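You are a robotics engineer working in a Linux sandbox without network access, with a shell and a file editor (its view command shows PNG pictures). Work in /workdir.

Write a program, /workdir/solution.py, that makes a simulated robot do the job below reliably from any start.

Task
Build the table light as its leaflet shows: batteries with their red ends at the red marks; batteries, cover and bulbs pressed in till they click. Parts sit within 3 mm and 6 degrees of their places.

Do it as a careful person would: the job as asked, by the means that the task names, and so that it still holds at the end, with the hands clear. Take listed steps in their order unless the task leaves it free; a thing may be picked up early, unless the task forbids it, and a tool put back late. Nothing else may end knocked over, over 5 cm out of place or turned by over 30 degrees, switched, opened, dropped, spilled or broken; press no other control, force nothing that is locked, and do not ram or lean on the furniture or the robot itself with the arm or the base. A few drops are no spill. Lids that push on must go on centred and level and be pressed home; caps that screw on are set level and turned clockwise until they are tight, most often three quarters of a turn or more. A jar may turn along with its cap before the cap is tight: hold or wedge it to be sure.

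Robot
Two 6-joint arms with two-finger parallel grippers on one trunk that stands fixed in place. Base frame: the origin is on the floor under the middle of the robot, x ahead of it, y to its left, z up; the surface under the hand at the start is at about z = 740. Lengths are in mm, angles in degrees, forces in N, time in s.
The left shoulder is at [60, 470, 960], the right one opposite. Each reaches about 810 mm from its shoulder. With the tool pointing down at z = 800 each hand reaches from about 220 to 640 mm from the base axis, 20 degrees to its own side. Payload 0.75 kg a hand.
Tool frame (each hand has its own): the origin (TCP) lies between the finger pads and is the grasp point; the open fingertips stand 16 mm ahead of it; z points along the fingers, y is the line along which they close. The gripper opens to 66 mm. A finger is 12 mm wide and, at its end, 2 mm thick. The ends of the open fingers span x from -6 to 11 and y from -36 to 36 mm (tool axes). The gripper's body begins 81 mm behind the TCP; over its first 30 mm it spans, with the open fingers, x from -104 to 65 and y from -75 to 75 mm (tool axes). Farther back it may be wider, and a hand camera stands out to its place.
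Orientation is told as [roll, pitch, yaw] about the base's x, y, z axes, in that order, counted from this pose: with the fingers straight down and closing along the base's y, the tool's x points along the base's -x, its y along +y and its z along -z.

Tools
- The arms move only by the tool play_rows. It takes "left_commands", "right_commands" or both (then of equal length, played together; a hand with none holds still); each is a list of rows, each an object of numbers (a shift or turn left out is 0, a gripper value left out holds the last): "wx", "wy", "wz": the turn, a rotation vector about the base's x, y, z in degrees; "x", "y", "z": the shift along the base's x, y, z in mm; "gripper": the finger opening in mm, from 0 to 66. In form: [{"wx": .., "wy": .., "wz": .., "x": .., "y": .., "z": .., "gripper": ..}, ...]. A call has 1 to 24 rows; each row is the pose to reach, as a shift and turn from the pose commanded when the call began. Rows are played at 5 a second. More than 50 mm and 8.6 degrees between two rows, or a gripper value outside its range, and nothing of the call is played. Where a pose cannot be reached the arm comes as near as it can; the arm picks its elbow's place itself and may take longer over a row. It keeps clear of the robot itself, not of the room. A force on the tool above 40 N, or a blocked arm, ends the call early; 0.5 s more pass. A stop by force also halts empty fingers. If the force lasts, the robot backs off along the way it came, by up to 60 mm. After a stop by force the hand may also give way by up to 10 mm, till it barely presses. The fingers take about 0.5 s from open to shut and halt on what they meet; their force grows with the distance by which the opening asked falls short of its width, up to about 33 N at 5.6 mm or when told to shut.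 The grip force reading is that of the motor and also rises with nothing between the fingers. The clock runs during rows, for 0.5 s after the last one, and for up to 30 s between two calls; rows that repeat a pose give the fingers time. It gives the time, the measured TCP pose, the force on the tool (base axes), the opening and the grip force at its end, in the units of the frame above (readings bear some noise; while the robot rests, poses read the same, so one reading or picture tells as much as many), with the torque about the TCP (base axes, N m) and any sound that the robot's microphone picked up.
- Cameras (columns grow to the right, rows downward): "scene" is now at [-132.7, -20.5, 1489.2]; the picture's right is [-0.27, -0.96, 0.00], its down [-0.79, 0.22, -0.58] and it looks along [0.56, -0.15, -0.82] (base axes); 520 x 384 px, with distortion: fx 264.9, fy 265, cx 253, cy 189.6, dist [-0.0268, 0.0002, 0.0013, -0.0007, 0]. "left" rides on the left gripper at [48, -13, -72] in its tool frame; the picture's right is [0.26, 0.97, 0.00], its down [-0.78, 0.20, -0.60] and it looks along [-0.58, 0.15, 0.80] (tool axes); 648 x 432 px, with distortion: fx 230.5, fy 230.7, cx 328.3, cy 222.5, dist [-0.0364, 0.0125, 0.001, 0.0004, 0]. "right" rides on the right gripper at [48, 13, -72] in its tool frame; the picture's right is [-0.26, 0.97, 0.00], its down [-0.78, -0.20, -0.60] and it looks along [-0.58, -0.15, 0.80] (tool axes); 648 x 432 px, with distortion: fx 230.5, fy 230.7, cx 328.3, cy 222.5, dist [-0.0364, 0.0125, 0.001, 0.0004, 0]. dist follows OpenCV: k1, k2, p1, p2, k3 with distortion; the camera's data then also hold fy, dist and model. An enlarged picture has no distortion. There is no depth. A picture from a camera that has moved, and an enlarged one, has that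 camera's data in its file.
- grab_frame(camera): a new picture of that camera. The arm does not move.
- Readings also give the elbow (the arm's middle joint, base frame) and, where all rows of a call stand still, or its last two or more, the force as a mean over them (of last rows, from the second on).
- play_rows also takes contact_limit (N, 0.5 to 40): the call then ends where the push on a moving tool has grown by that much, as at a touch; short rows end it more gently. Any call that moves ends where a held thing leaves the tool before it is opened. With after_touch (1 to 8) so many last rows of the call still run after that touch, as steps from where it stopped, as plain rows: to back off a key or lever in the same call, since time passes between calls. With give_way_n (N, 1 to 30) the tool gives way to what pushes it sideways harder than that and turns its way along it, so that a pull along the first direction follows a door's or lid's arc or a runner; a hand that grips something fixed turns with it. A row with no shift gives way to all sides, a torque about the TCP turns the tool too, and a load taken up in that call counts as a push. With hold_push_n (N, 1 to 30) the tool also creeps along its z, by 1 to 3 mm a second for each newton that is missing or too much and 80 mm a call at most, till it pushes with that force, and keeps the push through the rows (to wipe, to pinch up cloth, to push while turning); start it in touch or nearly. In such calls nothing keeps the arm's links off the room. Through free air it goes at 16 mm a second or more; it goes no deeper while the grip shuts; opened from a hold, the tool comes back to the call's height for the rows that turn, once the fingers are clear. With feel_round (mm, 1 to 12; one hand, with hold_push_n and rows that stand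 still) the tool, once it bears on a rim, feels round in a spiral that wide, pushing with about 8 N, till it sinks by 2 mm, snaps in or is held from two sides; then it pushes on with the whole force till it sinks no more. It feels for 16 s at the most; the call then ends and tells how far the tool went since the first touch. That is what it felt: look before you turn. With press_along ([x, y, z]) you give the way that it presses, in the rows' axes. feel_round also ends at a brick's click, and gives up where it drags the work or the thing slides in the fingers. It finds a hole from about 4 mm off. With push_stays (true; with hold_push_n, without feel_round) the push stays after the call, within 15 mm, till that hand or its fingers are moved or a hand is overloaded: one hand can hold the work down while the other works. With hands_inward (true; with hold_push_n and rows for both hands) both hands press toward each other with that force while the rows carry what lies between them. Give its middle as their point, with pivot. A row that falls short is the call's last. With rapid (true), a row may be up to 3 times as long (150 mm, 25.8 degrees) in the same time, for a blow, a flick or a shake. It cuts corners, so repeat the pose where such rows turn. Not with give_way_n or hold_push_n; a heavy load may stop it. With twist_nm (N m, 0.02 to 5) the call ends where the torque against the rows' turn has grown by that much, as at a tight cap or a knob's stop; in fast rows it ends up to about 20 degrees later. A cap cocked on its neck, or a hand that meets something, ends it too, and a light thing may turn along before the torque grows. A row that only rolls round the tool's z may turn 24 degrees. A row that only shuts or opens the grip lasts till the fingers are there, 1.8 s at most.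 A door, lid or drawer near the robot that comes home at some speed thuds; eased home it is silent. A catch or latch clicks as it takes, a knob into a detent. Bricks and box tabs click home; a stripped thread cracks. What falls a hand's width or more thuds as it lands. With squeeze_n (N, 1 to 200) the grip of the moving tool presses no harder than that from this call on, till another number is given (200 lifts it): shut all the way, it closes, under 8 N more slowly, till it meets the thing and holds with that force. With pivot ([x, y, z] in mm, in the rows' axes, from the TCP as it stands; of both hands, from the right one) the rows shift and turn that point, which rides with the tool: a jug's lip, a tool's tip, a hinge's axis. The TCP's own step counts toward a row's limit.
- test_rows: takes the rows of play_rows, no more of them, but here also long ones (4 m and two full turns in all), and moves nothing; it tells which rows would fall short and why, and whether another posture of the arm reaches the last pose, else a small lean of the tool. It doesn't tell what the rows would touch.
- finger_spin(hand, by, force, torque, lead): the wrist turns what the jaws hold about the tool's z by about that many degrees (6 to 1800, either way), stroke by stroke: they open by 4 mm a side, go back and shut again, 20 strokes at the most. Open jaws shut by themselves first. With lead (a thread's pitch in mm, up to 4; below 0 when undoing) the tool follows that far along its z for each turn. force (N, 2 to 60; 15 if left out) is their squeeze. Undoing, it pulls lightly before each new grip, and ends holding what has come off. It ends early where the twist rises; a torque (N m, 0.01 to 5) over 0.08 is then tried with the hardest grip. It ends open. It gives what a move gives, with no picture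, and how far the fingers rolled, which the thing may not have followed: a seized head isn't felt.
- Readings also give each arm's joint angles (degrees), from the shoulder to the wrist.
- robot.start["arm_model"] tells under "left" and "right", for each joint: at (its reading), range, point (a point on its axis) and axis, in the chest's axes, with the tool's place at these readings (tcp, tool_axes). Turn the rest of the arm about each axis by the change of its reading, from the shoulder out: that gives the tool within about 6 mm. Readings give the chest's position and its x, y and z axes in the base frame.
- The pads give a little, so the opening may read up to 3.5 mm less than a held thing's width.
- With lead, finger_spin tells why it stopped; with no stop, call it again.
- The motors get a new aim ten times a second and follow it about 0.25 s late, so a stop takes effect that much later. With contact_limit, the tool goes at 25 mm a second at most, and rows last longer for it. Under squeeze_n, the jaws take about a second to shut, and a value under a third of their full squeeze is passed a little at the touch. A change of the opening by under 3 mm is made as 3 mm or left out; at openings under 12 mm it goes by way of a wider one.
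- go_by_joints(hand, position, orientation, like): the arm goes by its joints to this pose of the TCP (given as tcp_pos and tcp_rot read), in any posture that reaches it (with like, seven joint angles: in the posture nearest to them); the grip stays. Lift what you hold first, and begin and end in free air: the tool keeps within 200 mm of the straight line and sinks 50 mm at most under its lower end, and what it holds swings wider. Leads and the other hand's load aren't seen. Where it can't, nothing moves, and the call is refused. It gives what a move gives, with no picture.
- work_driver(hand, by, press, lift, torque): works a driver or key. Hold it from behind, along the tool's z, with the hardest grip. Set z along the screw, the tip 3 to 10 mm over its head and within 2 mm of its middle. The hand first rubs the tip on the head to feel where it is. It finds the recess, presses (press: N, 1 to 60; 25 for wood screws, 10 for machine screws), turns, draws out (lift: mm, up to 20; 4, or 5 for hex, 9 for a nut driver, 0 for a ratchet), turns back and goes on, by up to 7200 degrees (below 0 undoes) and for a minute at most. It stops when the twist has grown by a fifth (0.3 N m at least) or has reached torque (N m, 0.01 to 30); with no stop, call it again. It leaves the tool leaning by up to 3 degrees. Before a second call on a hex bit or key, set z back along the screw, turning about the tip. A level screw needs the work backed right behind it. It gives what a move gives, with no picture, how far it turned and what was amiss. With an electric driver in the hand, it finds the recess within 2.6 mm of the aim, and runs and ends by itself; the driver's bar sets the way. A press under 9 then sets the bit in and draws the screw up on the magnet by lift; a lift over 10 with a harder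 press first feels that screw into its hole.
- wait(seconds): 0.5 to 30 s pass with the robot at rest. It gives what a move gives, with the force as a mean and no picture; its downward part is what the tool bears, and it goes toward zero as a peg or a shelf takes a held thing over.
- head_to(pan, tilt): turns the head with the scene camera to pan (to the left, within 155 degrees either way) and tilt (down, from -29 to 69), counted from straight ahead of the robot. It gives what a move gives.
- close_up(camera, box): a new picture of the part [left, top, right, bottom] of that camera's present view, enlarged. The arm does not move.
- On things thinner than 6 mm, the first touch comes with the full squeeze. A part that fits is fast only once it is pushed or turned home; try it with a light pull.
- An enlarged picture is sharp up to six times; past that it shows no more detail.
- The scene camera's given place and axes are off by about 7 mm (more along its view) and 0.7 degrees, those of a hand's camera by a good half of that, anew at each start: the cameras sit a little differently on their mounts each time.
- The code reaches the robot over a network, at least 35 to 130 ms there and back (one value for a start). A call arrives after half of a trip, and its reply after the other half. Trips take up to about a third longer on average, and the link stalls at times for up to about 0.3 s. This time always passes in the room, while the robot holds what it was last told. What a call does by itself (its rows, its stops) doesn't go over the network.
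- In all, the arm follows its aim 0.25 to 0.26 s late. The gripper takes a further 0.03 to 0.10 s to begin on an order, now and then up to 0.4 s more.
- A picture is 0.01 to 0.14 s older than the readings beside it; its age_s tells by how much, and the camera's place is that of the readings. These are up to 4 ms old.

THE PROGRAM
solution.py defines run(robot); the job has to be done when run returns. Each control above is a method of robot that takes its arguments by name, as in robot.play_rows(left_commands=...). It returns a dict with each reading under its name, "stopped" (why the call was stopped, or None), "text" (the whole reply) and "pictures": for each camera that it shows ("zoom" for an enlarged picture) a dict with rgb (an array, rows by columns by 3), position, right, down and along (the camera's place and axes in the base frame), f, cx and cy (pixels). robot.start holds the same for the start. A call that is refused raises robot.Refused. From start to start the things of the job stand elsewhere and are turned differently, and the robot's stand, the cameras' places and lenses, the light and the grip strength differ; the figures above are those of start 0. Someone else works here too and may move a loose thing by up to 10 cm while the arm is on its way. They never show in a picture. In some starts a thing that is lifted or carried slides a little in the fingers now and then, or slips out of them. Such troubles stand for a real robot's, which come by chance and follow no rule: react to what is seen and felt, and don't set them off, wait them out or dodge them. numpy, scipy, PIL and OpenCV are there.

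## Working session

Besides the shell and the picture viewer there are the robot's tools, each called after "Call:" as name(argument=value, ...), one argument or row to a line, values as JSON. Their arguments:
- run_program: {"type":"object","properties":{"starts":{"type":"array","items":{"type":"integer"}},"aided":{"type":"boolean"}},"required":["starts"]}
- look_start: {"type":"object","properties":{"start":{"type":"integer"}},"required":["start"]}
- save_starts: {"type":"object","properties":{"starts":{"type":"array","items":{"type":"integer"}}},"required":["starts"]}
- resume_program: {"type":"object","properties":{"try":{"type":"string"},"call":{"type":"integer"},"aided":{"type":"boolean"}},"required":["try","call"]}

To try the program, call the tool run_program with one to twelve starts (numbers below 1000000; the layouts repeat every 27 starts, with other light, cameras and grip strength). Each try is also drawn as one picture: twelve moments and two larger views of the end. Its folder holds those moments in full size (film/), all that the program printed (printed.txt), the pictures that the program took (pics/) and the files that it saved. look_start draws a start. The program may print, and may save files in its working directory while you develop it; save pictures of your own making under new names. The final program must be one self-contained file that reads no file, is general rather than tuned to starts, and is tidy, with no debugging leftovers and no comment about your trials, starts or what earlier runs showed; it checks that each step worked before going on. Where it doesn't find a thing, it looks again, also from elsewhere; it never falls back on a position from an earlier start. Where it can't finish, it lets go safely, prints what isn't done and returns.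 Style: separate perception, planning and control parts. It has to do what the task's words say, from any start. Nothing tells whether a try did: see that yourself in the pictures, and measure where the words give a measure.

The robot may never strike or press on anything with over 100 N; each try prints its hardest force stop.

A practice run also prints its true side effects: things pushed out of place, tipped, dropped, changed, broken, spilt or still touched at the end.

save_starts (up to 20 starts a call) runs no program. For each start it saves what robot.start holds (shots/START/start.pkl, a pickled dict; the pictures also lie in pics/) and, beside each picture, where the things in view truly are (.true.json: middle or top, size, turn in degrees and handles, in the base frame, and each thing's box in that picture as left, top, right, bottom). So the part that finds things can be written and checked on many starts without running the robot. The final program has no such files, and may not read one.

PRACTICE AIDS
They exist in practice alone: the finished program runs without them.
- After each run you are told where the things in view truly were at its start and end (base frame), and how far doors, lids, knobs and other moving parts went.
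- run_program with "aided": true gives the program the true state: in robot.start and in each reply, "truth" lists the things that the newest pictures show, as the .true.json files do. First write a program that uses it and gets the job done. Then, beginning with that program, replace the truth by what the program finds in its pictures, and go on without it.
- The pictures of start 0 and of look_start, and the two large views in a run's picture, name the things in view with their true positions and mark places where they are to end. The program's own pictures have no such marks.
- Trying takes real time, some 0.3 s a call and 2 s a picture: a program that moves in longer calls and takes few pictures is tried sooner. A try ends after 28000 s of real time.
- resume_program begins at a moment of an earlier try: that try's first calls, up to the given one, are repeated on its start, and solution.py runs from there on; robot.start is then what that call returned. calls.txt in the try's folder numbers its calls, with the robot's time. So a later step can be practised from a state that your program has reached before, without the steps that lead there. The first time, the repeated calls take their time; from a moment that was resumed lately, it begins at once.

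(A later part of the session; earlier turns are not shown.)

```bash
cd /workdir; grep -v -E ' (held|guide) ' runs/023_start8/log.txt | cut -c1-260; grep -E ' (held|guide) ' runs/023_start8/log.txt | cut -c1-160 | head -24
```

```text
1 c222 0s MOVE part=stem at=[512 294 778] arm=left cost=0.11 to=[270 -40 752] seat=True
4 c225 278s loose share=0.90 n=162 like=0.82
5 c225 278s inspect d=[-1.5 0.1 -0.0 0.1 0.2 -0.0] over=-0.71 grip=(array([  0., -25.,   0.]), 39.0, np.float64(51.0), np.float64(0.2))
10 c230 285s close k=3 off=[-0.3 1.1 -1.0]
11 c231 286s grip left=-1.03 miss=[-0.2 1.1 -1.0 -0.0 0.2 0.4] width=37.40 f=[-3.4 2.7 3.1] ff=32.90
25 c243 303s close k=4 off=[0.3 -0.3 0.0]
26 c243 303s over r=0 how=p tip=[0.3 -0.3 2.0] tilt=[-0.2 0.1 0.0] f=[-1.8 1.7 0.7]
28 c244 304s down tip=[-0.5 0.3 -1.3] f=[-4.3 3.6 1.3]
29 c245 305s press N=3 stir=0 tip=[0.1 -0.8 -3.3] f=[-0.8 0.7 0.9]
30 c246 309s press N=4 stir=3 tip=[-1.4 1.7 -9.9] f=[0.4 0.1 0.0]
34 c248 310s after tip=[-0.9 -1.4 -9.4] tilt=[-0.6 0.6 0.0] moved=[-1.3 2.5 -0.3]
44 c256 318s close k=3 off=[-0.3 -0.1 -0.7]
45 c256 318s over r=0 how=p tip=[-0.3 -0.1 1.3] tilt=[-0.2 0.4 0.0] f=[-3.4 3.1 0.1]
47 c257 319s down tip=[0.0 -0.4 -2.3] f=[-1.2 2.7 1.8]
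48 c258 320s press N=3 stir=0 tip=[0.4 -1.1 -2.9] f=[0.3 -0.3 3.2]
49 c259 324s press N=4 stir=3 tip=[-1.5 1.5 -10.2] f=[-2.9 2.3 0.1]
53 c261 326s after tip=[-0.4 -2.1 -9.3] tilt=[-0.7 0.6 0.0] moved=[-1.3 2.1 -0.1]
63 c269 333s close k=3 off=[-0.5 -0.2 -0.8]
64 c269 333s over r=1.50 how=s tip=[0.1 -1.6 1.2] tilt=[-0.2 -0.0 0.0] f=[-4.7 6.4 1.0]
66 c270 334s down tip=[0.1 -1.0 -0.5] f=[-3.5 4.9 0.6]
67 c271 335s press N=3 stir=0 tip=[-0.3 -0.3 -3.5] f=[-2.6 2.6 1.7]
68 c272 339s press N=4 stir=3 tip=[-0.6 -0.0 -8.4] f=[-0.6 0.6 0.0]
72 c274 340s after tip=[-0.7 -1.4 -8.1] tilt=[-0.9 0.4 0.0] moved=[-0.5 0.5 -0.3]
86 c286 352s close k=7 off=[-0.5 -0.6 1.2]
87 c286 352s over r=2 how=s tip=[1.2 0.5 3.2] tilt=[0.2 0.3 0.0] f=[-2.5 3.8 -2.4]
89 c287 353s down tip=[1.5 -0.5 -1.0] f=[1.3 -2.0 0.4]
90 c288 354s press N=3 stir=0 tip=[1.6 -0.2 -1.6] f=[1.5 -2.2 5.6]
91 c289 358s press N=4 stir=3 tip=[-0.2 1.2 -2.0] f=[-2.2 2.1 4.5]
92 c290 362s press N=5 stir=4.50 tip=[-4.1 7.7 -15.3] f=[-2.5 0.6 -1.4]
96 c292 363s after tip=[-0.6 -0.7 -14.8] tilt=[-0.4 1.1 0.0] moved=[-3.8 7.0 -0.1]
112 c306 377s close k=8 off=[-1.0 1.5 -2.1]
113 c306 377s over r=0 how=p tip=[-1.0 1.5 -0.1] tilt=[-0.2 -0.2 0.0] f=[-1.3 1.4 1.1]
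115 c307 378s down tip=[0.0 0.5 -1.8] f=[-0.1 -1.3 1.9]
116 c308 379s press N=3 stir=0 tip=[-1.8 1.8 -6.5] f=[-1.6 0.8 1.2]
120 c310 380s after tip=[-0.8 1.3 -8.3] tilt=[-0.7 0.0 0.0] moved=[-0.7 -0.7 1.7]
130 c318 388s close k=3 off=[-0.6 0.2 -1.8]
131 c318 388s over r=2.50 how=s tip=[-0.9 -2.3 0.2] tilt=[-0.2 -0.2 0.0] f=[0.2 -0.5 1.6]
133 c319 389s down tip=[-1.2 -1.9 -0.7] f=[0.0 1.2 0.6]
134 c320 390s press N=3 stir=0 tip=[-1.2 -0.5 -5.2] f=[0.8 -0.2 1.5]
138 c322 391s after tip=[-1.5 2.3 -5.2] tilt=[-0.2 0.1 0.0] moved=[0.3 -3.2 0.3]
148 c330 399s close k=3 off=[-0.4 -0.3 0.8]
149 c330 399s over r=1.50 how=s tip=[0.2 1.1 2.8] tilt=[-0.8 -0.4 0.0] f=[-0.2 1.2 1.6]
151 c331 400s down tip=[0.4 0.6 -0.1] f=[0.8 0.4 1.4]
152 c332 401s press N=3 stir=0 tip=[-0.4 0.3 -2.9] f=[-0.2 -0.5 2.4]
153 c333 405s press N=4 stir=3 tip=[-2.6 4.6 -11.3] f=[-1.5 2.1 -0.9]
157 c335 406s after tip=[-1.3 2.5 -12.2] tilt=[-0.4 0.6 0.0] moved=[-1.7 1.8 1.3]
168 c344 415s close k=4 off=[-0.4 0.4 -0.9]
169 c344 415s over r=2 how=s tip=[1.4 1.1 1.1] tilt=[0.5 0.5 0.0] f=[-3.3 3.6 -1.2]
171 c345 416s down tip=[1.6 0.9 1.3] f=[-1.1 3.3 -0.6]
172 c346 418s press N=3 stir=0 tip=[1.5 1.5 1.2] f=[-3.6 5.6 0.5]
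173 c347 421s press N=4 stir=3 tip=[1.2 2.9 -2.7] f=[-2.1 1.5 -0.9]
174 c348 425s press N=5 stir=4.50 tip=[0.5 3.8 -3.6] f=[-2.0 2.5 -0.7]
178 c350 427s after tip=[0.2 4.5 -2.9] tilt=[1.3 0.7 0.0] moved=[0.2 -0.4 -0.1]
187 c357 433s close k=2 off=[-0.0 0.5 0.5]
188 c357 433s over r=3 how=s tip=[-0.5 3.5 2.5] tilt=[-0.6 -0.3 0.0] f=[0.6 0.3 1.8]
190 c358 434s down tip=[-0.6 2.9 -1.4] f=[1.3 0.0 3.6]
191 c359 435s press N=3 stir=0 tip=[-0.8 1.9 -1.7] f=[-1.0 0.7 6.4]
192 c360 439s press N=4 stir=3 tip=[-0.9 1.7 -1.7] f=[-1.9 1.0 6.9]
193 c361 443s press N=5 stir=4.50 tip=[-1.5 2.6 -1.8] f=[-1.0 2.1 9.8]
197 c363 444s after tip=[-1.5 6.6 -3.6] tilt=[0.4 -1.0 0.0] moved=[0.7 -3.3 1.8]
213 c377 458s close k=8 off=[-0.0 -0.5 2.3]
214 c377 458s over r=0 how=p tip=[-0.0 -0.5 4.3] tilt=[0.1 0.2 0.0] f=[0.0 1.1 -3.0]
216 c378 459s down tip=[1.1 -1.5 -0.6] f=[1.7 -1.5 1.5]
217 c379 461s press N=3 stir=0 tip=[0.2 -0.4 -3.6] f=[0.0 1.5 5.7]
221 c381 462s after tip=[-0.2 2.7 -3.1] tilt=[-0.1 -0.4 0.0] moved=[0.2 -1.1 -0.7]
230 c388 468s close k=2 off=[0.1 0.4 0.8]
231 c388 468s over r=2 how=f tip=[-1.8 -0.4 2.8] tilt=[-0.8 -0.8 0.0] f=[0.9 -1.1 2.3]
232 c389 487s feel tip=[-1.1 -1.7 -19.0] f=[-0.8 1.0 8.0] t=[('stopped', None), ('time', 486.8), ("left joints allow a turn about the tool's z of", [80.0, -260.0]), ('the left tool went since the first touch', [-0.4, 0.1, 0.0])]
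236 c390 487s after tip=[-1.3 2.4 -20.3] tilt=[-1.0 -1.5 0.0] moved=[0.6 -3.7 1.2]
248 c401 497s close k=5 off=[0.5 0.5 -0.3]
249 c401 497s over r=3 how=f tip=[2.2 2.9 1.7] tilt=[0.0 -0.1 0.0] f=[-0.3 1.8 -0.1]
250 c402 515s feel tip=[2.1 -0.3 -4.2] f=[-0.1 5.7 9.3] t=[('stopped', None), ('time', 514.7), ("left joints allow a turn about the tool's z of", [80.0, -260.0]), ('the left tool went since the first touch', [-1.8, 0.6, -0.1])]
254 c403 515s after tip=[2.5 0.2 -3.8] tilt=[-0.6 -1.3 0.0] moved=[0.1 0.2 -0.4]
13 c233 288s held share=0.86 n=140 d=[-0.9 -0.1 0.8 0.3 0.0 -0.1] w=37.40
16 c236 297s held share=0.91 n=140 d=[0.1 -0.0 0.0 0.0 0.0 -0.0] w=37.40
17 c236 297s guide share=0.97 n=123 d=[-1.1 4.3 1.3 -0.1 0.1 -0.5]
19 c239 299s held share=0.91 n=140 d=[0.0 -0.0 -0.0 0.0 0.1 -0.0] w=37.40
20 c239 299s guide share=0.97 n=122 d=[0.2 -0.3 1.1 -0.2 -0.0 -0.5]
32 c248 310s held share=0.91 n=123 d=[-0.3 0.1 0.3 -0.3 -1.1 0.1] w=37.40
33 c248 310s guide share=0.95 n=105 d=[-1.3 2.5 0.8 -0.1 -0.1 -1.1]
36 c250 312s held share=0.92 n=140 d=[0.3 -0.1 -0.4 0.2 0.8 -0.1] w=37.40
37 c250 312s guide share=0.96 n=121 d=[-0.7 1.1 1.1 -0.1 -0.0 -1.4]
39 c253 315s held share=0.90 n=140 d=[-0.0 0.0 0.0 -0.0 -0.1 0.0] w=37.40
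40 c253 315s guide share=0.97 n=120 d=[0.3 -0.1 1.2 -0.2 -0.1 -1.4]
51 c261 326s held share=0.91 n=124 d=[-0.3 0.1 0.4 -0.1 -0.8 0.1] w=37.40
52 c261 326s guide share=0.89 n=107 d=[-1.3 2.1 1.1 -0.2 -0.2 -1.9]
55 c263 327s held share=0.90 n=140 d=[0.3 -0.1 -0.3 0.2 0.7 -0.0] w=37.40
56 c263 327s guide share=0.95 n=125 d=[-0.0 -0.2 1.1 -0.2 -0.1 -2.0]
58 c266 330s held share=0.91 n=140 d=[0.0 -0.0 0.1 -0.0 0.0 0.0] w=37.40
59 c266 330s guide share=0.98 n=124 d=[0.3 0.0 1.2 -0.2 -0.1 -1.9]
70 c274 340s held share=0.90 n=124 d=[-0.3 0.1 0.3 -0.2 -1.0 0.1] w=37.40
71 c274 340s guide share=0.94 n=105 d=[-0.5 0.5 0.9 -0.2 -0.2 -2.0]
74 c276 342s held share=0.89 n=140 d=[0.3 -0.1 -0.4 0.2 0.9 -0.1] w=37.40
75 c276 342s guide share=0.96 n=121 d=[0.0 0.4 1.0 -0.2 -0.1 -2.2]
77 c279 345s held share=0.89 n=140 d=[0.0 -0.0 -0.0 0.1 0.0 -0.0] w=37.40
78 c279 345s guide share=0.97 n=121 d=[0.1 0.1 1.2 -0.1 -0.1 -2.2]
94 c292 363s held share=0.83 n=118 d=[-0.3 0.1 0.3 -0.3 -1.6 0.1] w=37.40
```

```bash
cd /workdir
grep -E ' (lined|down|press|seated|MOVE|heard) ' runs/019_start8/log.txt | cut -c1-200 | head -48
```

```text
1 c53 0s MOVE part=battery at=[572 224 755] arm=left cost=0.64 to=[346 41 779] seat=True
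28 c80 113s lined left=1.67 miss=[-0.5 0.1 11.2 -1.0 1.0 -0.1] f=[4.3 -6.6 -1.8] lag=[-0.1 -1.9 -0.4 -0.0 0.4 -0.1]
29 c81 114s down to=3.00 miss=[0.6 -0.4 6.2 -1.3 1.1 0.0] f=[-0.2 -0.1 3.8] click=0
30 c82 115s down to=0 miss=[0.5 -0.2 3.4 -1.2 1.1 0.0] f=[-2.2 2.2 8.0] click=0
31 c83 116s heard what=snap
32 c83 116s press N=8.00 miss=[0.5 0.5 -0.3 -1.1 1.1 0.0] f=[-0.9 2.6 16.9] click=1 w=12.80
35 c85 118s seated off=[0.2 -0.8 0.1 -0.4 1.3 -0.8] high=0.71 f=[-1.4 2.2 -2.8] clicked=True
37 c88 121s MOVE part=battery at=[606 325 747] arm=left cost=0.70 to=[401 58 779] seat=True
64 c116 156s lined left=2.74 miss=[1.0 -0.5 14.0 -0.4 -0.6 0.2] f=[3.2 -3.6 -2.3] lag=[0.2 -1.9 -0.2 -0.1 -0.0 0.1]
65 c117 158s down to=3.00 miss=[1.3 -0.2 7.4 -0.2 -0.6 0.1] f=[-1.8 3.3 6.9] click=0
68 c119 159s seated off=[1.3 0.6 7.1 0.2 -0.8 0.1] high=6.77 f=[-2.0 1.3 -1.4] clicked=False
77 c127 166s lined left=0.48 miss=[-0.0 -0.2 12.2 -0.2 -0.0 -0.3] f=[-2.0 2.3 0.3] lag=[-0.2 -0.7 -0.4 0.0 -0.4 -0.1]
78 c128 167s down to=3.00 miss=[-0.1 0.2 4.8 -0.7 -0.4 -0.5] f=[-2.4 2.9 6.3] click=0
79 c129 168s down to=0 miss=[-0.0 -0.2 3.2 -0.7 -0.5 -0.5] f=[-2.4 2.9 8.5] click=0
80 c130 170s heard what=snap
81 c130 170s press N=8.00 miss=[0.2 0.1 -1.5 -0.6 -0.3 -0.5] f=[-1.3 0.9 13.4] click=1 w=12.80
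84 c132 171s seated off=[-0.4 -0.4 -2.4 -0.9 2.8 -0.8] high=-1.15 f=[-1.2 -0.2 1.6] clicked=True
86 c135 174s MOVE part=cover at=[384 -160 759] arm=right cost=0.59 to=[350 42 770] seat=True
114 c164 209s lined left=2.69 miss=[-0.8 -0.5 20.8 0.4 -0.5 0.0] f=[2.2 3.6 -1.5] lag=[0.2 -1.8 -0.7 0.2 -0.0 0.1]
115 c165 211s down to=6.00 miss=[0.4 3.2 12.2 1.1 -0.9 0.2] f=[-3.4 -4.4 7.3] click=0
118 c167 212s seated off=[3.3 8.1 18.4 1.7 -0.2 0.1] high=18.42 f=[-4.3 -8.8 0.3] clicked=False
130 c179 223s lined left=4.29 miss=[0.2 -1.9 20.8 0.1 -0.3 -0.1] f=[3.0 4.6 -1.9] lag=[0.2 -2.1 -0.7 0.1 0.3 0.2]
131 c180 225s down to=6.00 miss=[0.2 0.1 8.7 0.3 -0.2 -0.1] f=[-2.4 -2.4 1.0] click=0
132 c181 226s down to=0 miss=[0.9 1.2 3.4 0.6 -0.4 0.0] f=[1.2 -0.1 6.7] click=0
133 c182 227s press N=8.00 miss=[1.2 1.3 2.7 0.8 -0.5 -0.1] f=[1.3 2.9 15.1] click=0 w=28.00
134 c183 229s press N=15.00 miss=[1.2 1.4 2.5 0.8 -0.8 -0.1] f=[2.1 4.1 21.3] click=0 w=28.00
135 c184 230s press N=22.00 miss=[1.3 1.8 2.3 0.9 -0.8 -0.1] f=[0.5 -0.1 26.7] click=0 w=28.10
136 c185 231s press N=29.00 miss=[1.3 1.9 2.1 0.9 -0.8 -0.0] f=[0.2 -1.7 35.3] click=0 w=28.10
137 c186 233s press N=35.00 miss=[1.2 1.9 2.0 0.8 -0.7 -0.1] f=[-3.6 -10.2 37.5] click=0 w=28.10
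140 c188 234s seated off=[2.1 2.0 3.6 0.4 -0.1 -0.1] high=3.59 f=[-3.5 -7.2 -0.1] clicked=False
151 c199 244s lined left=2.15 miss=[0.4 -0.6 20.5 0.1 -0.8 0.0] f=[4.1 7.6 -2.3] lag=[0.2 -2.3 -0.2 -0.1 -0.2 0.3]
152 c200 246s down to=6.00 miss=[0.5 1.5 13.8 0.8 -1.0 0.1] f=[-1.6 -4.6 4.7] click=0
155 c202 247s seated off=[0.4 1.7 13.3 0.6 -1.0 0.2] high=13.30 f=[1.4 0.9 -0.3] clicked=False
167 c213 257s lined left=5.86 miss=[-0.1 2.7 20.4 0.8 0.3 0.6] f=[2.5 5.3 0.0] lag=[-0.3 -1.1 -0.3 0.3 -0.0 -0.2]
168 c214 259s down to=6.00 miss=[-2.2 -0.5 6.5 0.5 0.7 0.1] f=[0.5 1.8 2.1] click=0
169 c215 260s down to=0 miss=[-2.2 -0.3 2.1 0.6 0.7 0.1] f=[0.0 0.0 4.7] click=0
170 c216 261s press N=8.00 miss=[-2.0 -0.2 1.0 0.5 0.3 0.3] f=[1.6 5.2 15.0] click=0 w=28.00
171 c217 263s heard what=snap
172 c217 263s press N=15.00 miss=[-2.3 -0.5 0.1 0.3 0.3 0.3] f=[-2.6 -4.7 18.5] click=1 w=28.10
175 c219 264s seated off=[-0.1 -0.1 0.6 0.4 -0.1 0.2] high=0.60 f=[0.1 -0.1 -3.0] clicked=True
177 c222 267s MOVE part=stem at=[512 294 778] arm=left cost=0.11 to=[270 -40 752] seat=True
206 c253 313s lined left=3.67 miss=[0.2 -1.5 19.5 -0.7 1.1 -2.4] f=[0.3 -2.0 0.7] lag=[-0.0 -0.6 -0.4 0.3 0.2 0.0]
207 c254 314s down to=12.00 miss=[0.3 -2.6 16.5 -1.0 1.1 -2.4] f=[0.6 -1.1 2.7] click=0
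210 c256 315s seated off=[-0.8 -0.4 16.4 -0.5 1.5 -0.0] high=16.38 f=[-1.8 4.0 -0.9] clicked=False
222 c267 325s lined left=2.79 miss=[0.5 -1.0 22.8 1.1 -1.2 1.2] f=[1.3 -2.7 -2.7] lag=[0.3 -1.9 -0.4 0.2 -0.3 -0.3]
223 c268 327s down to=12.00 miss=[-3.0 -0.8 17.2 0.7 -0.6 1.4] f=[-2.4 3.9 11.3] click=0
226 c270 328s seated off=[-2.7 1.3 16.8 2.1 -0.7 0.0] high=16.78 f=[1.6 -1.4 0.5] clicked=False
238 c281 338s lined left=2.07 miss=[0.4 -0.4 19.6 -0.6 1.3 -1.8] f=[-2.3 3.5 0.4] lag=[-0.2 -0.7 -0.4 0.4 -0.2 0.4]
```

```bash
cd /workdir; cat src/h_paint.py src/i_find.py
```

```text
# ======================================================================================
# Perception, part 4: telling things by their colours
# ======================================================================================

# Each paint's colour, in a light in which the mats read (1, 1, 1), and its range of brightness.
PAINTS = {"mat": ((1.0, 1.0, 1.0), 0.58, 1.5), "wood": ((0.88, 0.71, 0.51), 0.3, 1.4),
          "walnut": ((0.76, 0.56, 0.38), 0.1, 1.1), "black": ((1.0, 1.0, 1.0), 0.02, 0.46),
          "yellow": ((0.68, 0.5, 0.12), 0.25, 1.6), "glass": ((1.0, 0.94, 0.8), 0.75, 1.6),
          "collar": ((0.26, 0.35, 0.27), 0.1, 0.5), "red": ((0.8, 0.19, 0.14), 0.25, 1.4),
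          "green": ((0.23, 0.58, 0.26), 0.25, 1.2), "purple": ((0.56, 0.26, 0.69), 0.25, 1.2),
          "blue": ((0.22, 0.36, 0.76), 0.2, 1.3)}
PAINT = {name: i for i, name in enumerate(PAINTS)}
LEVELS = 64
UNSEEN = LEVELS ** 3


def paint_table():
    """For each colour code, how likely it is each paint. The last code, UNSEEN, is none of them."""
    level = 1.6 * ((np.arange(LEVELS, dtype=np.float32) + 0.5) / LEVELS) ** 2
    rgb = np.stack(np.meshgrid(level, level, level, indexing="ij"), axis=-1).reshape(-1, 3)
    hue, bright = rgb / rgb.sum(axis=1, keepdims=True), np.log(rgb.max(axis=1))
    likely = []
    for colour, dim, light in PAINTS.values():
        own = np.array(colour, np.float32) / sum(colour)
        width = 0.012 + 0.17 * np.linalg.norm(own - 1 / 3) + 0.005 / (rgb.max(axis=1) + 0.05)
        off = ((hue - own) ** 2).sum(axis=1) / width ** 2
        off += (np.maximum(np.maximum(np.log(dim) - bright, bright - np.log(light)), 0) / 0.1) ** 2
        likely.append((1 + off / 6) ** -8)
    likely = np.array(likely, np.float32).T
    return np.vstack([likely / (likely.sum(axis=1, keepdims=True) + 1e-5), np.zeros(len(PAINTS), np.float32)])


PAINT_TABLE = paint_table()


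class Painting:
    """A view as colour codes, white-balanced on points whose colours are known, with the depth
    at which the scenery ends its sight."""

    def __init__(self, view, points, colours, scenery):
        self.view, seen = view, view.shows(points)
        picture = view.blurred()
        if seen.sum() > 20:
            white = np.median(sample(picture, view.project(points[seen])[None])[0] / colours[seen], axis=0)
        else:
            white = picture.mean(axis=(0, 1)) / PAINTS["wood"][0]
        level = np.minimum(np.sqrt(picture / (1.6 * np.maximum(white, 1))) * LEVELS, LEVELS - 1)
        self.codes = level.astype(np.int32) @ np.array([LEVELS ** 2, LEVELS, 1], np.int32)
        self.codes[view.rgb.max(axis=2) == 0] = UNSEEN
        self.codes[[0, -1]] = self.codes[:, [0, -1]] = UNSEEN
        for blind in view.blinds:
            self._blank(apply(view.T, blind.corners))
        pixels = np.stack(np.meshgrid(*(np.arange(2, size + 4, 4) for size in view.size)), axis=-1)
        far = view.eye + 2000 * view.ray(pixels.reshape(-1, 2))
        met = [solid.met_at(apply(inv(thing.T), far), apply(inv(thing.T), view.eye), 0.0)
               for thing in scenery for solid in thing.shape.solids[:3]]
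        self.depth = 2000 * np.min(met, axis=0).reshape(pixels.shape[:2])

    def _blank(self, corners):
        outline = cv2.convexHull(np.clip(self.view.project(corners), -2e4, 2e4).astype(np.int32))
        cv2.fillConvexPoly(self.codes, outline, UNSEEN)

    def blank(self, thing, solids=None, swell=1.5):
        """Takes what a known thing covers out of the picture."""
        if self.view.depth(apply(thing.T, thing.corners)).min() > 10:
            for solid in solids or thing.shape.solids:
                outward = np.sign(solid.corners - solid.corners.mean(axis=0))
                self._blank(apply(thing.T, solid.corners + swell * outward))

    def share(self, *paints):
        return PAINT_TABLE[:, [PAINT[paint] for paint in paints]].sum(axis=1)[self.codes]

    def codes_at(self, points):
        u, v = np.moveaxis(np.clip(self.view.project(points) + 0.5, 0, self.view.size - 1).astype(int), -1, 0)
        return np.where(self.view.depth(points) < self.depth[v // 4, u // 4] + 14, self.codes[v, u], UNSEEN)


def far_apart(points, count):
    """So many of the points, spread evenly among them."""
    away, chosen = -np.linalg.norm(points - points.mean(axis=0), axis=1), []
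    for i in range(count):
        chosen.append(points[away.argmax()])
        from_it = np.linalg.norm(points - chosen[-1], axis=1)
        away = np.minimum(away, from_it) if i else from_it
    return np.array(chosen)


class Stencil:
    """The paints that a turned shape shows, for each ten degrees between its axis and the line of
    sight: spots (along the axis as seen, across it, toward the eye) on each piece and round it."""

    def __init__(self, shape, paints, hollow=0.0):
        self.shape = shape
        own = sorted({PAINT[paint] for paint in paints if paint})
        self.table = np.c_[PAINT_TABLE[:, own], 1 - PAINT_TABLE[:, own].sum(axis=1)]
        self.column = np.repeat(np.arange(len(own) + 1), 18)
        pieces = np.array([own.index(PAINT[paint]) if paint else len(own) + 1 for paint in paints] + [-1])
        sides = [self._side(angle, pieces, len(own), hollow) for angle in np.radians(np.arange(5, 180, 10))]
        self.spots, self.weights = (np.array(part, np.float32) for part in zip(*sides))

    def _side(self, angle, pieces, count, hollow):
        sin, cos, origin = np.sin(angle), np.cos(angle), np.array([30, 30])
        drawn = np.full((60, 140), -1, np.int32)
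        for i, solid in list(enumerate(self.shape.solids))[::1 if cos > 0 else -1]:
            flat = solid.corners @ np.array([[-cos, 0, sin], [0, 1, 0]]).T + origin
            cv2.fillConvexPoly(drawn, cv2.convexHull(np.round(flat).astype(np.int32)), i)
        away = cv2.distanceTransform((drawn < 0).astype(np.uint8), cv2.DIST_L2, 3)
        v, u = np.mgrid[:60, :140] - origin[:, None, None]
        through = np.all([np.hypot((u - z * sin) / cos, v) < hollow for z in (0, self.shape.length)], axis=0)
        inner = [cv2.distanceTransform(((pieces[drawn] == i) & ~through).astype(np.uint8), cv2.DIST_L2, 3)
                 for i in range(count)]
        masks = [depth > np.clip(depth.max() - 1, 1, 2.2) for depth in inner]
        spots, weights = [], []
        for mask in masks + [(away > 3) & (away < 6)]:
            every = np.c_[u[mask], v[mask]] if mask.any() else np.zeros((1, 2))
            chosen = far_apart(every, 18)
            depth = np.clip(chosen[:, 0] / sin, 0, self.shape.length) * cos if sin > 0.5 else \
                np.full(18, self.shape.length * max(cos, 0))
            spots.append(np.c_[chosen, depth])
            weights.append(np.full(18, min(np.sqrt(mask.sum()), 12.0)))
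        return np.vstack(spots), np.concatenate(weights) / np.sum(weights)

    def likeness(self, paintings, origins, axes):
        """How well the shape at each origin and axis agrees with the paintings, from 0 to 1."""
        hits = np.full((len(axes), self.column.max() + 1), 0.03, np.float32)
        seen = np.full_like(hits, 0.07)
        for painting in paintings:
            eye = painting.view.eye
            sight = unit(eye - origins - axes * self.shape.length / 2)
            cos = (sight * axes).sum(axis=1, keepdims=True)
            along = unit(axes - cos * sight)
            side = (np.degrees(np.arccos(np.clip(cos[:, 0], -0.999, 0.999))) / 10).astype(int)
            points = origins[:, None] + self.spots[side] @ np.stack([along, np.cross(sight, along), sight], axis=1)
            codes = painting.codes_at(points)
            weight = self.weights[side] * (codes != UNSEEN)
            hits += (weight * self.table[codes, self.column]).reshape(len(axes), -1, 18).sum(axis=2)
            seen += weight.reshape(len(axes), -1, 18).sum(axis=2)
        share, weight = hits / seen, np.sqrt(seen[:, :-1])
        return share[:, -1] * np.exp((weight * np.log(share[:, :-1])).sum(axis=1) / weight.sum(axis=1))


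# ======================================================================================
# Perception, part 5: finding the things
# ======================================================================================

ROW_SLOPE = 0.2  # how the row of lights sinks toward the right in the leaflet's drawing
SURE, LIKELY = 0.65, 0.28
ON_TABLE = spread(15, 15, 10, 1.0, 1.0, 4)


class Blob:
    """A patch of a picture, laid out on the level plane at height z."""

    def __init__(self, view, outline, z):
        flat = view.at_height(outline, z)[:, :2].astype(np.float32)
        (x, y), sides, turn = cv2.minAreaRect(flat)
        self.centre, self.area = np.array([x, y, z]), cv2.contourArea(flat)
        self.length, self.width = max(sides), min(sides)
        self.yaw = turn if sides[0] >= sides[1] else turn + 90
        self.outline, self.pixel = outline, outline.mean(axis=0)


def blobs(view, mask, z):
    outlines, family = cv2.findContours(mask.astype(np.uint8), cv2.RETR_CCOMP, cv2.CHAIN_APPROX_NONE)
    found = [Blob(view, outline[:, 0].astype(float), z) for i, outline in enumerate(outlines)
             if len(outline) > 10 and family[0, i, 3] < 0]
    return [blob for blob in found if on_bench(blob.centre)]


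def on_bench(point):
    return 150 < point[0] < 800 and abs(point[1]) < 720


def tidy_mask(mask, close, erase):
    """The mask with gaps of so many pixels closed, and then specks of so many erased."""
    mask = mask.astype(np.uint8)
    for operation, size in ((cv2.MORPH_CLOSE, close), (cv2.MORPH_OPEN, erase)):
        size = 2 * int(size / 2) + 1
        mask = cv2.morphologyEx(mask, operation, cv2.getStructuringElement(cv2.MORPH_ELLIPSE, (size, size)))
    return mask


def best_fit(view, name, shape, poses, radius, keep=3, lean=np.eye(4)):
    """The thing on the table that fits the view best, from a number of rough poses, with its fit."""
    thing = Thing(name, shape, np.eye(4))
    slid = sorted((slide_pose(view, thing, T @ lean, (), radius, 4.0) for T in poses), key=lambda s: -s[0])
    fits = []
    for _, T in slid[:keep]:
        thing.T = flat_pose(*view.at_height(view.project(T[:3, 3]), TABLE_Z)[:2], flat_place(T)[2]) @ lean
        fits.append(track(thing, [view], (), ON_TABLE))
    fit = max(fits, key=lambda fit: fit.share * min(fit.count, 100), default=None)
    if fit is None or fit.share < 0.55:
        return None, None
    thing.T = flat_pose(*flat_place(fit.T)) @ lean
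    return thing, fit


def find_base(view, shape):
    """The base, from the black battery holder on it."""
    grey = view.blurred().max(axis=2)
    bench = [(x, y, TABLE_Z) for x in range(320, 600, 20) for y in range(-300, 300, 20)]
    level = np.median(sample(grey, view.project(bench)[None]))
    holders = [blob for share in (0.3, 0.42)
               for blob in blobs(view, tidy_mask(grey < share * level, 7, 5), TABLE_Z + 37)
               if 85 < blob.length < 150 and blob.width < 50]
    poses = [flat_pose(*blob.centre[:2], blob.yaw + turn) @ pose(p=(0, -HOLDER_Y, 0))
             for blob in holders for turn in (0, 180)]
    return best_fit(view, "base", shape, poses, 16)


def find_mat(view, name, shape, ys):
    poses = [flat_pose(x, y, 0) for x in range(370, 620, 60) for y in ys]
    return best_fit(view, name, shape, poses, 45, keep=4)


def find_leaflet(view):
    poses = [flat_pose(x, y, yaw) for x in range(600, 830, 70) for y in range(-300, 260, 60) for yaw in (-5, 5)]
    return best_fit(view, "leaflet", LEAFLET, poses, 50, keep=4, lean=LEAFLET_LEAN)


def read_leaflet(view, leaflet):
    """The shades' colours and the stems' lengths along the base's x, from the leaflet's picture of
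    the finished light; None if that does not show."""
    across, up = np.meshgrid(np.arange(0, -105, -0.5), np.arange(10, 135, 0.5))
    points = apply(leaflet.T, np.stack([0 * up, across, up], axis=-1).reshape(-1, 3))
    paper = points[::97]
    painting = Painting(view, paper, np.full(paper.shape, 0.9), [leaflet])
    likely, found = PAINT_TABLE[painting.codes_at(points)].reshape(*up.shape, -1), []
    for colour in SHADES:
        count, _, sizes, middles = cv2.connectedComponentsWithStats(
            tidy_mask(likely[..., PAINT[colour]] > 0.5, 5, 9))
        if count < 2:
            return None
        found.append((*middles[1 + sizes[1:, cv2.CC_STAT_AREA].argmax()] / 2, colour))
    along, height, colours = zip(*sorted(found))
    if np.abs(np.diff(along) / np.mean(np.diff(along)) - 1).max() > 0.35:
        return None
    ranks = np.argsort(np.argsort(np.array(height) + ROW_SLOPE * np.array(along)))
    return colours, [KIT_STEMS[rank] for rank in ranks]


def find_fingers(view, said_mount):
    """The fit of a hand's open fingers, in its tool frame with the camera where it is said to be."""
    own, jaws = View(view.rgb, view.f, view.centre, said_mount), Thing("jaws", JAWS, np.eye(4))
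    J = lever(own.eye, jaws.centre) @ block_diag(said_mount[:3, :3], said_mount[:3, :3])
    doubt = J @ spread(3.5, 3.5, 6, 0.4, 0.4, 0.4) @ J.T
    starts = [slide_pose(own, jaws, pose(p=depth * said_mount[:3, 2]), (), 10, 0.8)[1]
              for depth in range(-15, 16, 5)]
    return max((align(jaws, [own], (), doubt, 3.0, start) for start in starts), key=lambda fit: fit.share)


def on_axis(origin, axis):
    """A pose at the origin whose z is the axis."""
    return pose(rot(turn_between(UP, axis)), origin)


def directions(count):
    """So many directions, spread evenly; the first is straight up."""
    z, turn = np.linspace(1, -1, count), 2.39996 * np.arange(count)
    return np.c_[np.sqrt(1 - z * z) * np.cos(turn), np.sqrt(1 - z * z) * np.sin(turn), z]


def heap(blob):
    """A stand-in for an unknown thing, as wide as its patch and narrowing upward."""
    half, height = np.array([blob.length, blob.width]) / 2, min(0.45 * blob.width, 80)
    steps = [((-k * half[0], k * half[0]), (-k * half[1], k * half[1]), (0, h * height))
             for k, h in ((0.8, 0.35), (0.6, 1.0))]
    return Thing("clutter", Blocks([], plain=steps), flat_pose(*blob.centre[:2], blob.yaw), berth=-6.0)


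class Kind:
    """A kind of turned part: a stencil for each of its sizes; the patches that give one away, as
    (paint, least and most area, distance from the part's top); the tilts at which it comes to
    rest; and the likeness that it usually has."""

    def __init__(self, name, shapes, paints, clues, rests, usual, hollow=0.0):
        self.name, self.clues, self.rests, self.usual = name, clues, np.array(rests, float), usual
        self.stencils = [Stencil(shape, paints, hollow) for shape in shapes]

    def rested(self, axes):
        """The axes, tipped to the nearest tilt at which the part rests."""
        tilt = np.radians(self.rests[np.abs(angle_between(axes, UP)[:, None] - self.rests).argmin(axis=1)])
        return np.c_[unit(axes[:, :2]) * np.sin(tilt)[:, None], np.cos(tilt)]


KINDS = {kind.name: kind for kind in [
    Kind("battery", [BATTERY], ["blue", "red"], [("red", 50, 330, 7), ("blue", 120, 800, 32)], [90], 0.85),
    Kind("bulb", [BULB], [None, "collar", "glass"], [("collar", 25, 220, 26), ("glass", 90, 420, 12)],
         [0, 86], 0.75),
    Kind("stem", STEMS.values(), ["yellow"] * 3 + ["black"] * 2,
         [("black", 150, 1200, 9), ("yellow", 300, 2400, 35)], [0, 84], 0.65),
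    *[Kind(colour + " shade", [shape], [colour], [(colour, 400, 3200, 20)], [0, 90], 0.8, hollow=17.0)
      for colour, shape in SHADES.items()]]}


def refit(part, views, others, doubt):
    """The best fit of a part's edges, begun where it is believed to be or with it at rest there."""
    axis = KINDS[part.name].rested(part.T[None, :3, 2])[0]
    at_rest = twist_pose(np.r_[0, 0, 0, turn_between(part.T[:3, 2], axis)], part.centre) @ part.T
    return max((align(part, views, others, doubt, 4.0, start) for start in (at_rest, part.T)),
               key=lambda fit: fit.share)


class Search:
    """Looks for loose parts in a set of views."""

    def __init__(self, bench, views):
        self.bench, self.chance = bench, np.random.default_rng(0)
        scenery = (bench.tray, bench.base, bench.leaflet)
        self.paintings = [Painting(view, *bench.swatches(), scenery) for view in views]
        for painting in self.paintings:
            painting.blank(bench.base, bench.base.shape.solids[1:])
            for part in bench.parts:
                painting.blank(part)

    def find(self, kind, wanted):
        """Adds up to so many parts of the kind to the bench, and gives them."""
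        found, doubtful = [], []
        for view, pixel, below_top in self._clues(kind):
            if len(found) == wanted:
                break
            part = self._best_at(kind, view, pixel, below_top)
            if part is not None and self._is_new(part):
                (found if part.credit > SURE else doubtful).append(part)
                if part.credit > SURE:
                    self._keep(part)
        for part in sorted(doubtful, key=lambda part: -part.credit):
            if len(found) < wanted and part.credit > LIKELY and self._is_new(part):
                found.append(self._keep(part))
        self.rejected = [part for part in doubtful if self._is_new(part)]  #D
        return found

    def find_cover(self):
        views, fits = [painting.view for painting in self.paintings], []
        for painting in self.paintings:
            for blob in blobs(painting.view, tidy_mask(painting.share("black", "collar") > 0.5, 7, 7), TABLE_Z + 20):
                if 95 < blob.length < 170 and 22 < blob.width < 70 and not any(fit.share > 0.75 for fit in fits):
                    cover = Thing("cover", COVER, flat_pose(*blob.centre[:2], blob.yaw, self.bench.floor(blob.centre)))
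                    fits.append(align(cover, views, self.bench.sight_blockers(), spread(8, 8, 4, 3, 3, 6), 9.0))
        fit = max(fits, key=lambda fit: fit.share * min(fit.count, 100), default=None)
        if fit is None or fit.share < 0.5:
            return []
        return [self._keep(Thing("cover", COVER, fit.T))]

    def find_clutter(self):
        """Adds a heap for each big thing on the bench that the first view shows and the kit lacks."""
        painting, bench = self.paintings[0], self.bench
        foreign = painting.share("mat", "black", "red", "green", "purple", "blue") > 0.5
        foreign = foreign.astype(np.uint8)
        for thing in (bench.tray, bench.mat):
            outline = painting.view.project(apply(thing.T, thing.shape.solids[0].corners * [1.02, 1.03, 1]))
            cv2.fillConvexPoly(foreign, cv2.convexHull(outline.astype(np.int32)), 0)
        x, y = bench.tray.centre[:2]
        zone = [(x + dx, side, TABLE_Z) for dx in (-150, 230) for side in (bench.mat.centre[1], y + 410)]
        cv2.fillConvexPoly(foreign, cv2.convexHull(
            painting.view.project(apply(bench.leaflet.T, bench.leaflet.corners)).astype(np.int32)), 0)
        foreign &= cv2.fillConvexPoly(0 * foreign, cv2.convexHull(painting.view.project(zone).astype(np.int32)), 1)
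        for blob in blobs(painting.view, tidy_mask(foreign, 9, 21), TABLE_Z + 15):
            if blob.area > 3800:
                bench.clutter.append(heap(blob))

    def _is_new(self, part):
        """Whether the part takes room that no known thing takes."""
        axis = apply(part.T, np.linspace(0.2, 0.8, 5)[:, None] * part.shape.length * UP)
        return self.bench.holds(part.centre) and all(other.distance(axis).min() > 2 for other in self.bench.parts)

    def _keep(self, part):
        for painting in self.paintings:
            painting.blank(part)
        self.bench.parts.append(part)
        return part

    def _clues(self, kind):
        for paint, least, most, below_top in kind.clues:
            for painting in self.paintings:
                view = painting.view
                for blob in blobs(view, tidy_mask(painting.share(paint) > 0.5, 5, 3), TABLE_Z + 20):
                    area = cv2.contourArea(blob.outline.astype(np.float32)) / view.scale(blob.centre) ** 2
                    u, v = blob.outline.astype(int).T
                    if least < area < most and np.mean(painting.codes[v, u] == UNSEEN) < 0.6:
                        yield view, blob.pixel, below_top

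    def _afloat(self, shape, tops, axes):
        """How far the part would be above what is under it, and above the table."""
        z, r = np.array([spot for profile, _ in shape.pieces for spot in profile], float).T
        spots = tops[:, None] + (z[:, None] - shape.length) * axes[:, None]
        lowest = spots[..., 2] - r * np.sqrt(np.maximum(1 - axes[:, 2:] ** 2, 0))
        floor = np.minimum(self.bench.floor(spots), np.where(axes[:, 2:] > 0.9, TABLE_Z + MAT_TOP, np.inf))
        return (lowest - floor).min(axis=1), lowest.min(axis=1) - TABLE_Z

    def _score(self, kind, stencil, paintings, tops, axes):
        """The likeness, lowered where the part would lean, float or lie within the table."""
        over_floor, over_table = self._afloat(stencil.shape, tops, axes)
        amiss = np.clip(over_floor - 2, 0, 20) / 40 + np.maximum(-over_table - 2, 0) / 15
        amiss += 0.07 * np.minimum(angle_between(axes, kind.rested(axes)) / 6, 1)
        return stencil.likeness(paintings, tops - stencil.shape.length * axes, axes) / (1 + amiss)

    def _best_at(self, kind, view, pixel, below_top):
        """The part of that kind that best explains a patch at the pixel, with the credit that its
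        colours and its edges give it."""
        heights = np.arange(TABLE_Z + 5, TABLE_Z + 45 + kind.stencils[-1].shape.length - below_top, 6)
        anchors = np.array([view.at_height(pixel, z) for z in heights])
        paintings = [painting for painting in self.paintings if painting.view.shows(anchors).any()]
        ways = directions(110)[:55 + 55 * ("shade" not in kind.name)]
        axes = np.repeat(ways, len(anchors), axis=0)
        tops = np.tile(anchors, (len(ways), 1)) + below_top * axes
        score = kind.stencils[0].likeness(paintings, tops - kind.stencils[0].shape.length * axes, axes)
        best = (score - 0.0005 * tops[:, 2]).argmax()
        if score[best] < 0.25:
            return None
        climbs = [self._climb(kind, stencil, paintings, tops[best], axes[best]) for stencil in kind.stencils]
        parts, least = [], max(0.3, 0.9 * max(score for score, _ in climbs))
        for score, part in climbs:
            views = [painting.view for painting in paintings if painting.view.shows(part.centre).any()]
            if score > least and views:
                fit = refit(part, views, self.bench.sight_blockers(), spread(3, 3, 3, 7, 7, 7))
                part.T, part.credit = fit.T, min(score / kind.usual, 1) ** 1.5 * fit.share
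                part.dbg=(round(score/kind.usual,2),round(fit.share,2))  #D
                parts.append(part)
        return max(parts, key=lambda part: part.credit, default=None)

    def _climb(self, kind, stencil, paintings, top, axis):
        """Betters a pose by trying others round it; half of them are put at rest."""
        length = stencil.shape.length
        for size in (5.0, 4.0, 3.0, 2.0, 1.3, 0.8):
            steps = size * np.vstack([np.zeros(6), self.chance.normal(size=(119, 6)) * 0.7])
            axes = unit(length * axis + steps[:, :3] - 1.5 * steps[:, 3:])
            tops = top + steps[:, :3]
            rested = kind.rested(axes[60:])
            tops[60:] += min(length, 40) / 2 * (rested - axes[60:])
            axes[60:] = rested
            tops[90:, 2] -= self._afloat(stencil.shape, tops[90:], axes[90:])[0]
            score = self._score(kind, stencil, paintings, tops, axes)
            top, axis = tops[score.argmax()], axes[score.argmax()]
        return score.max(), Thing(kind.name, stencil.shape, on_axis(top - length * axis, axis))
```

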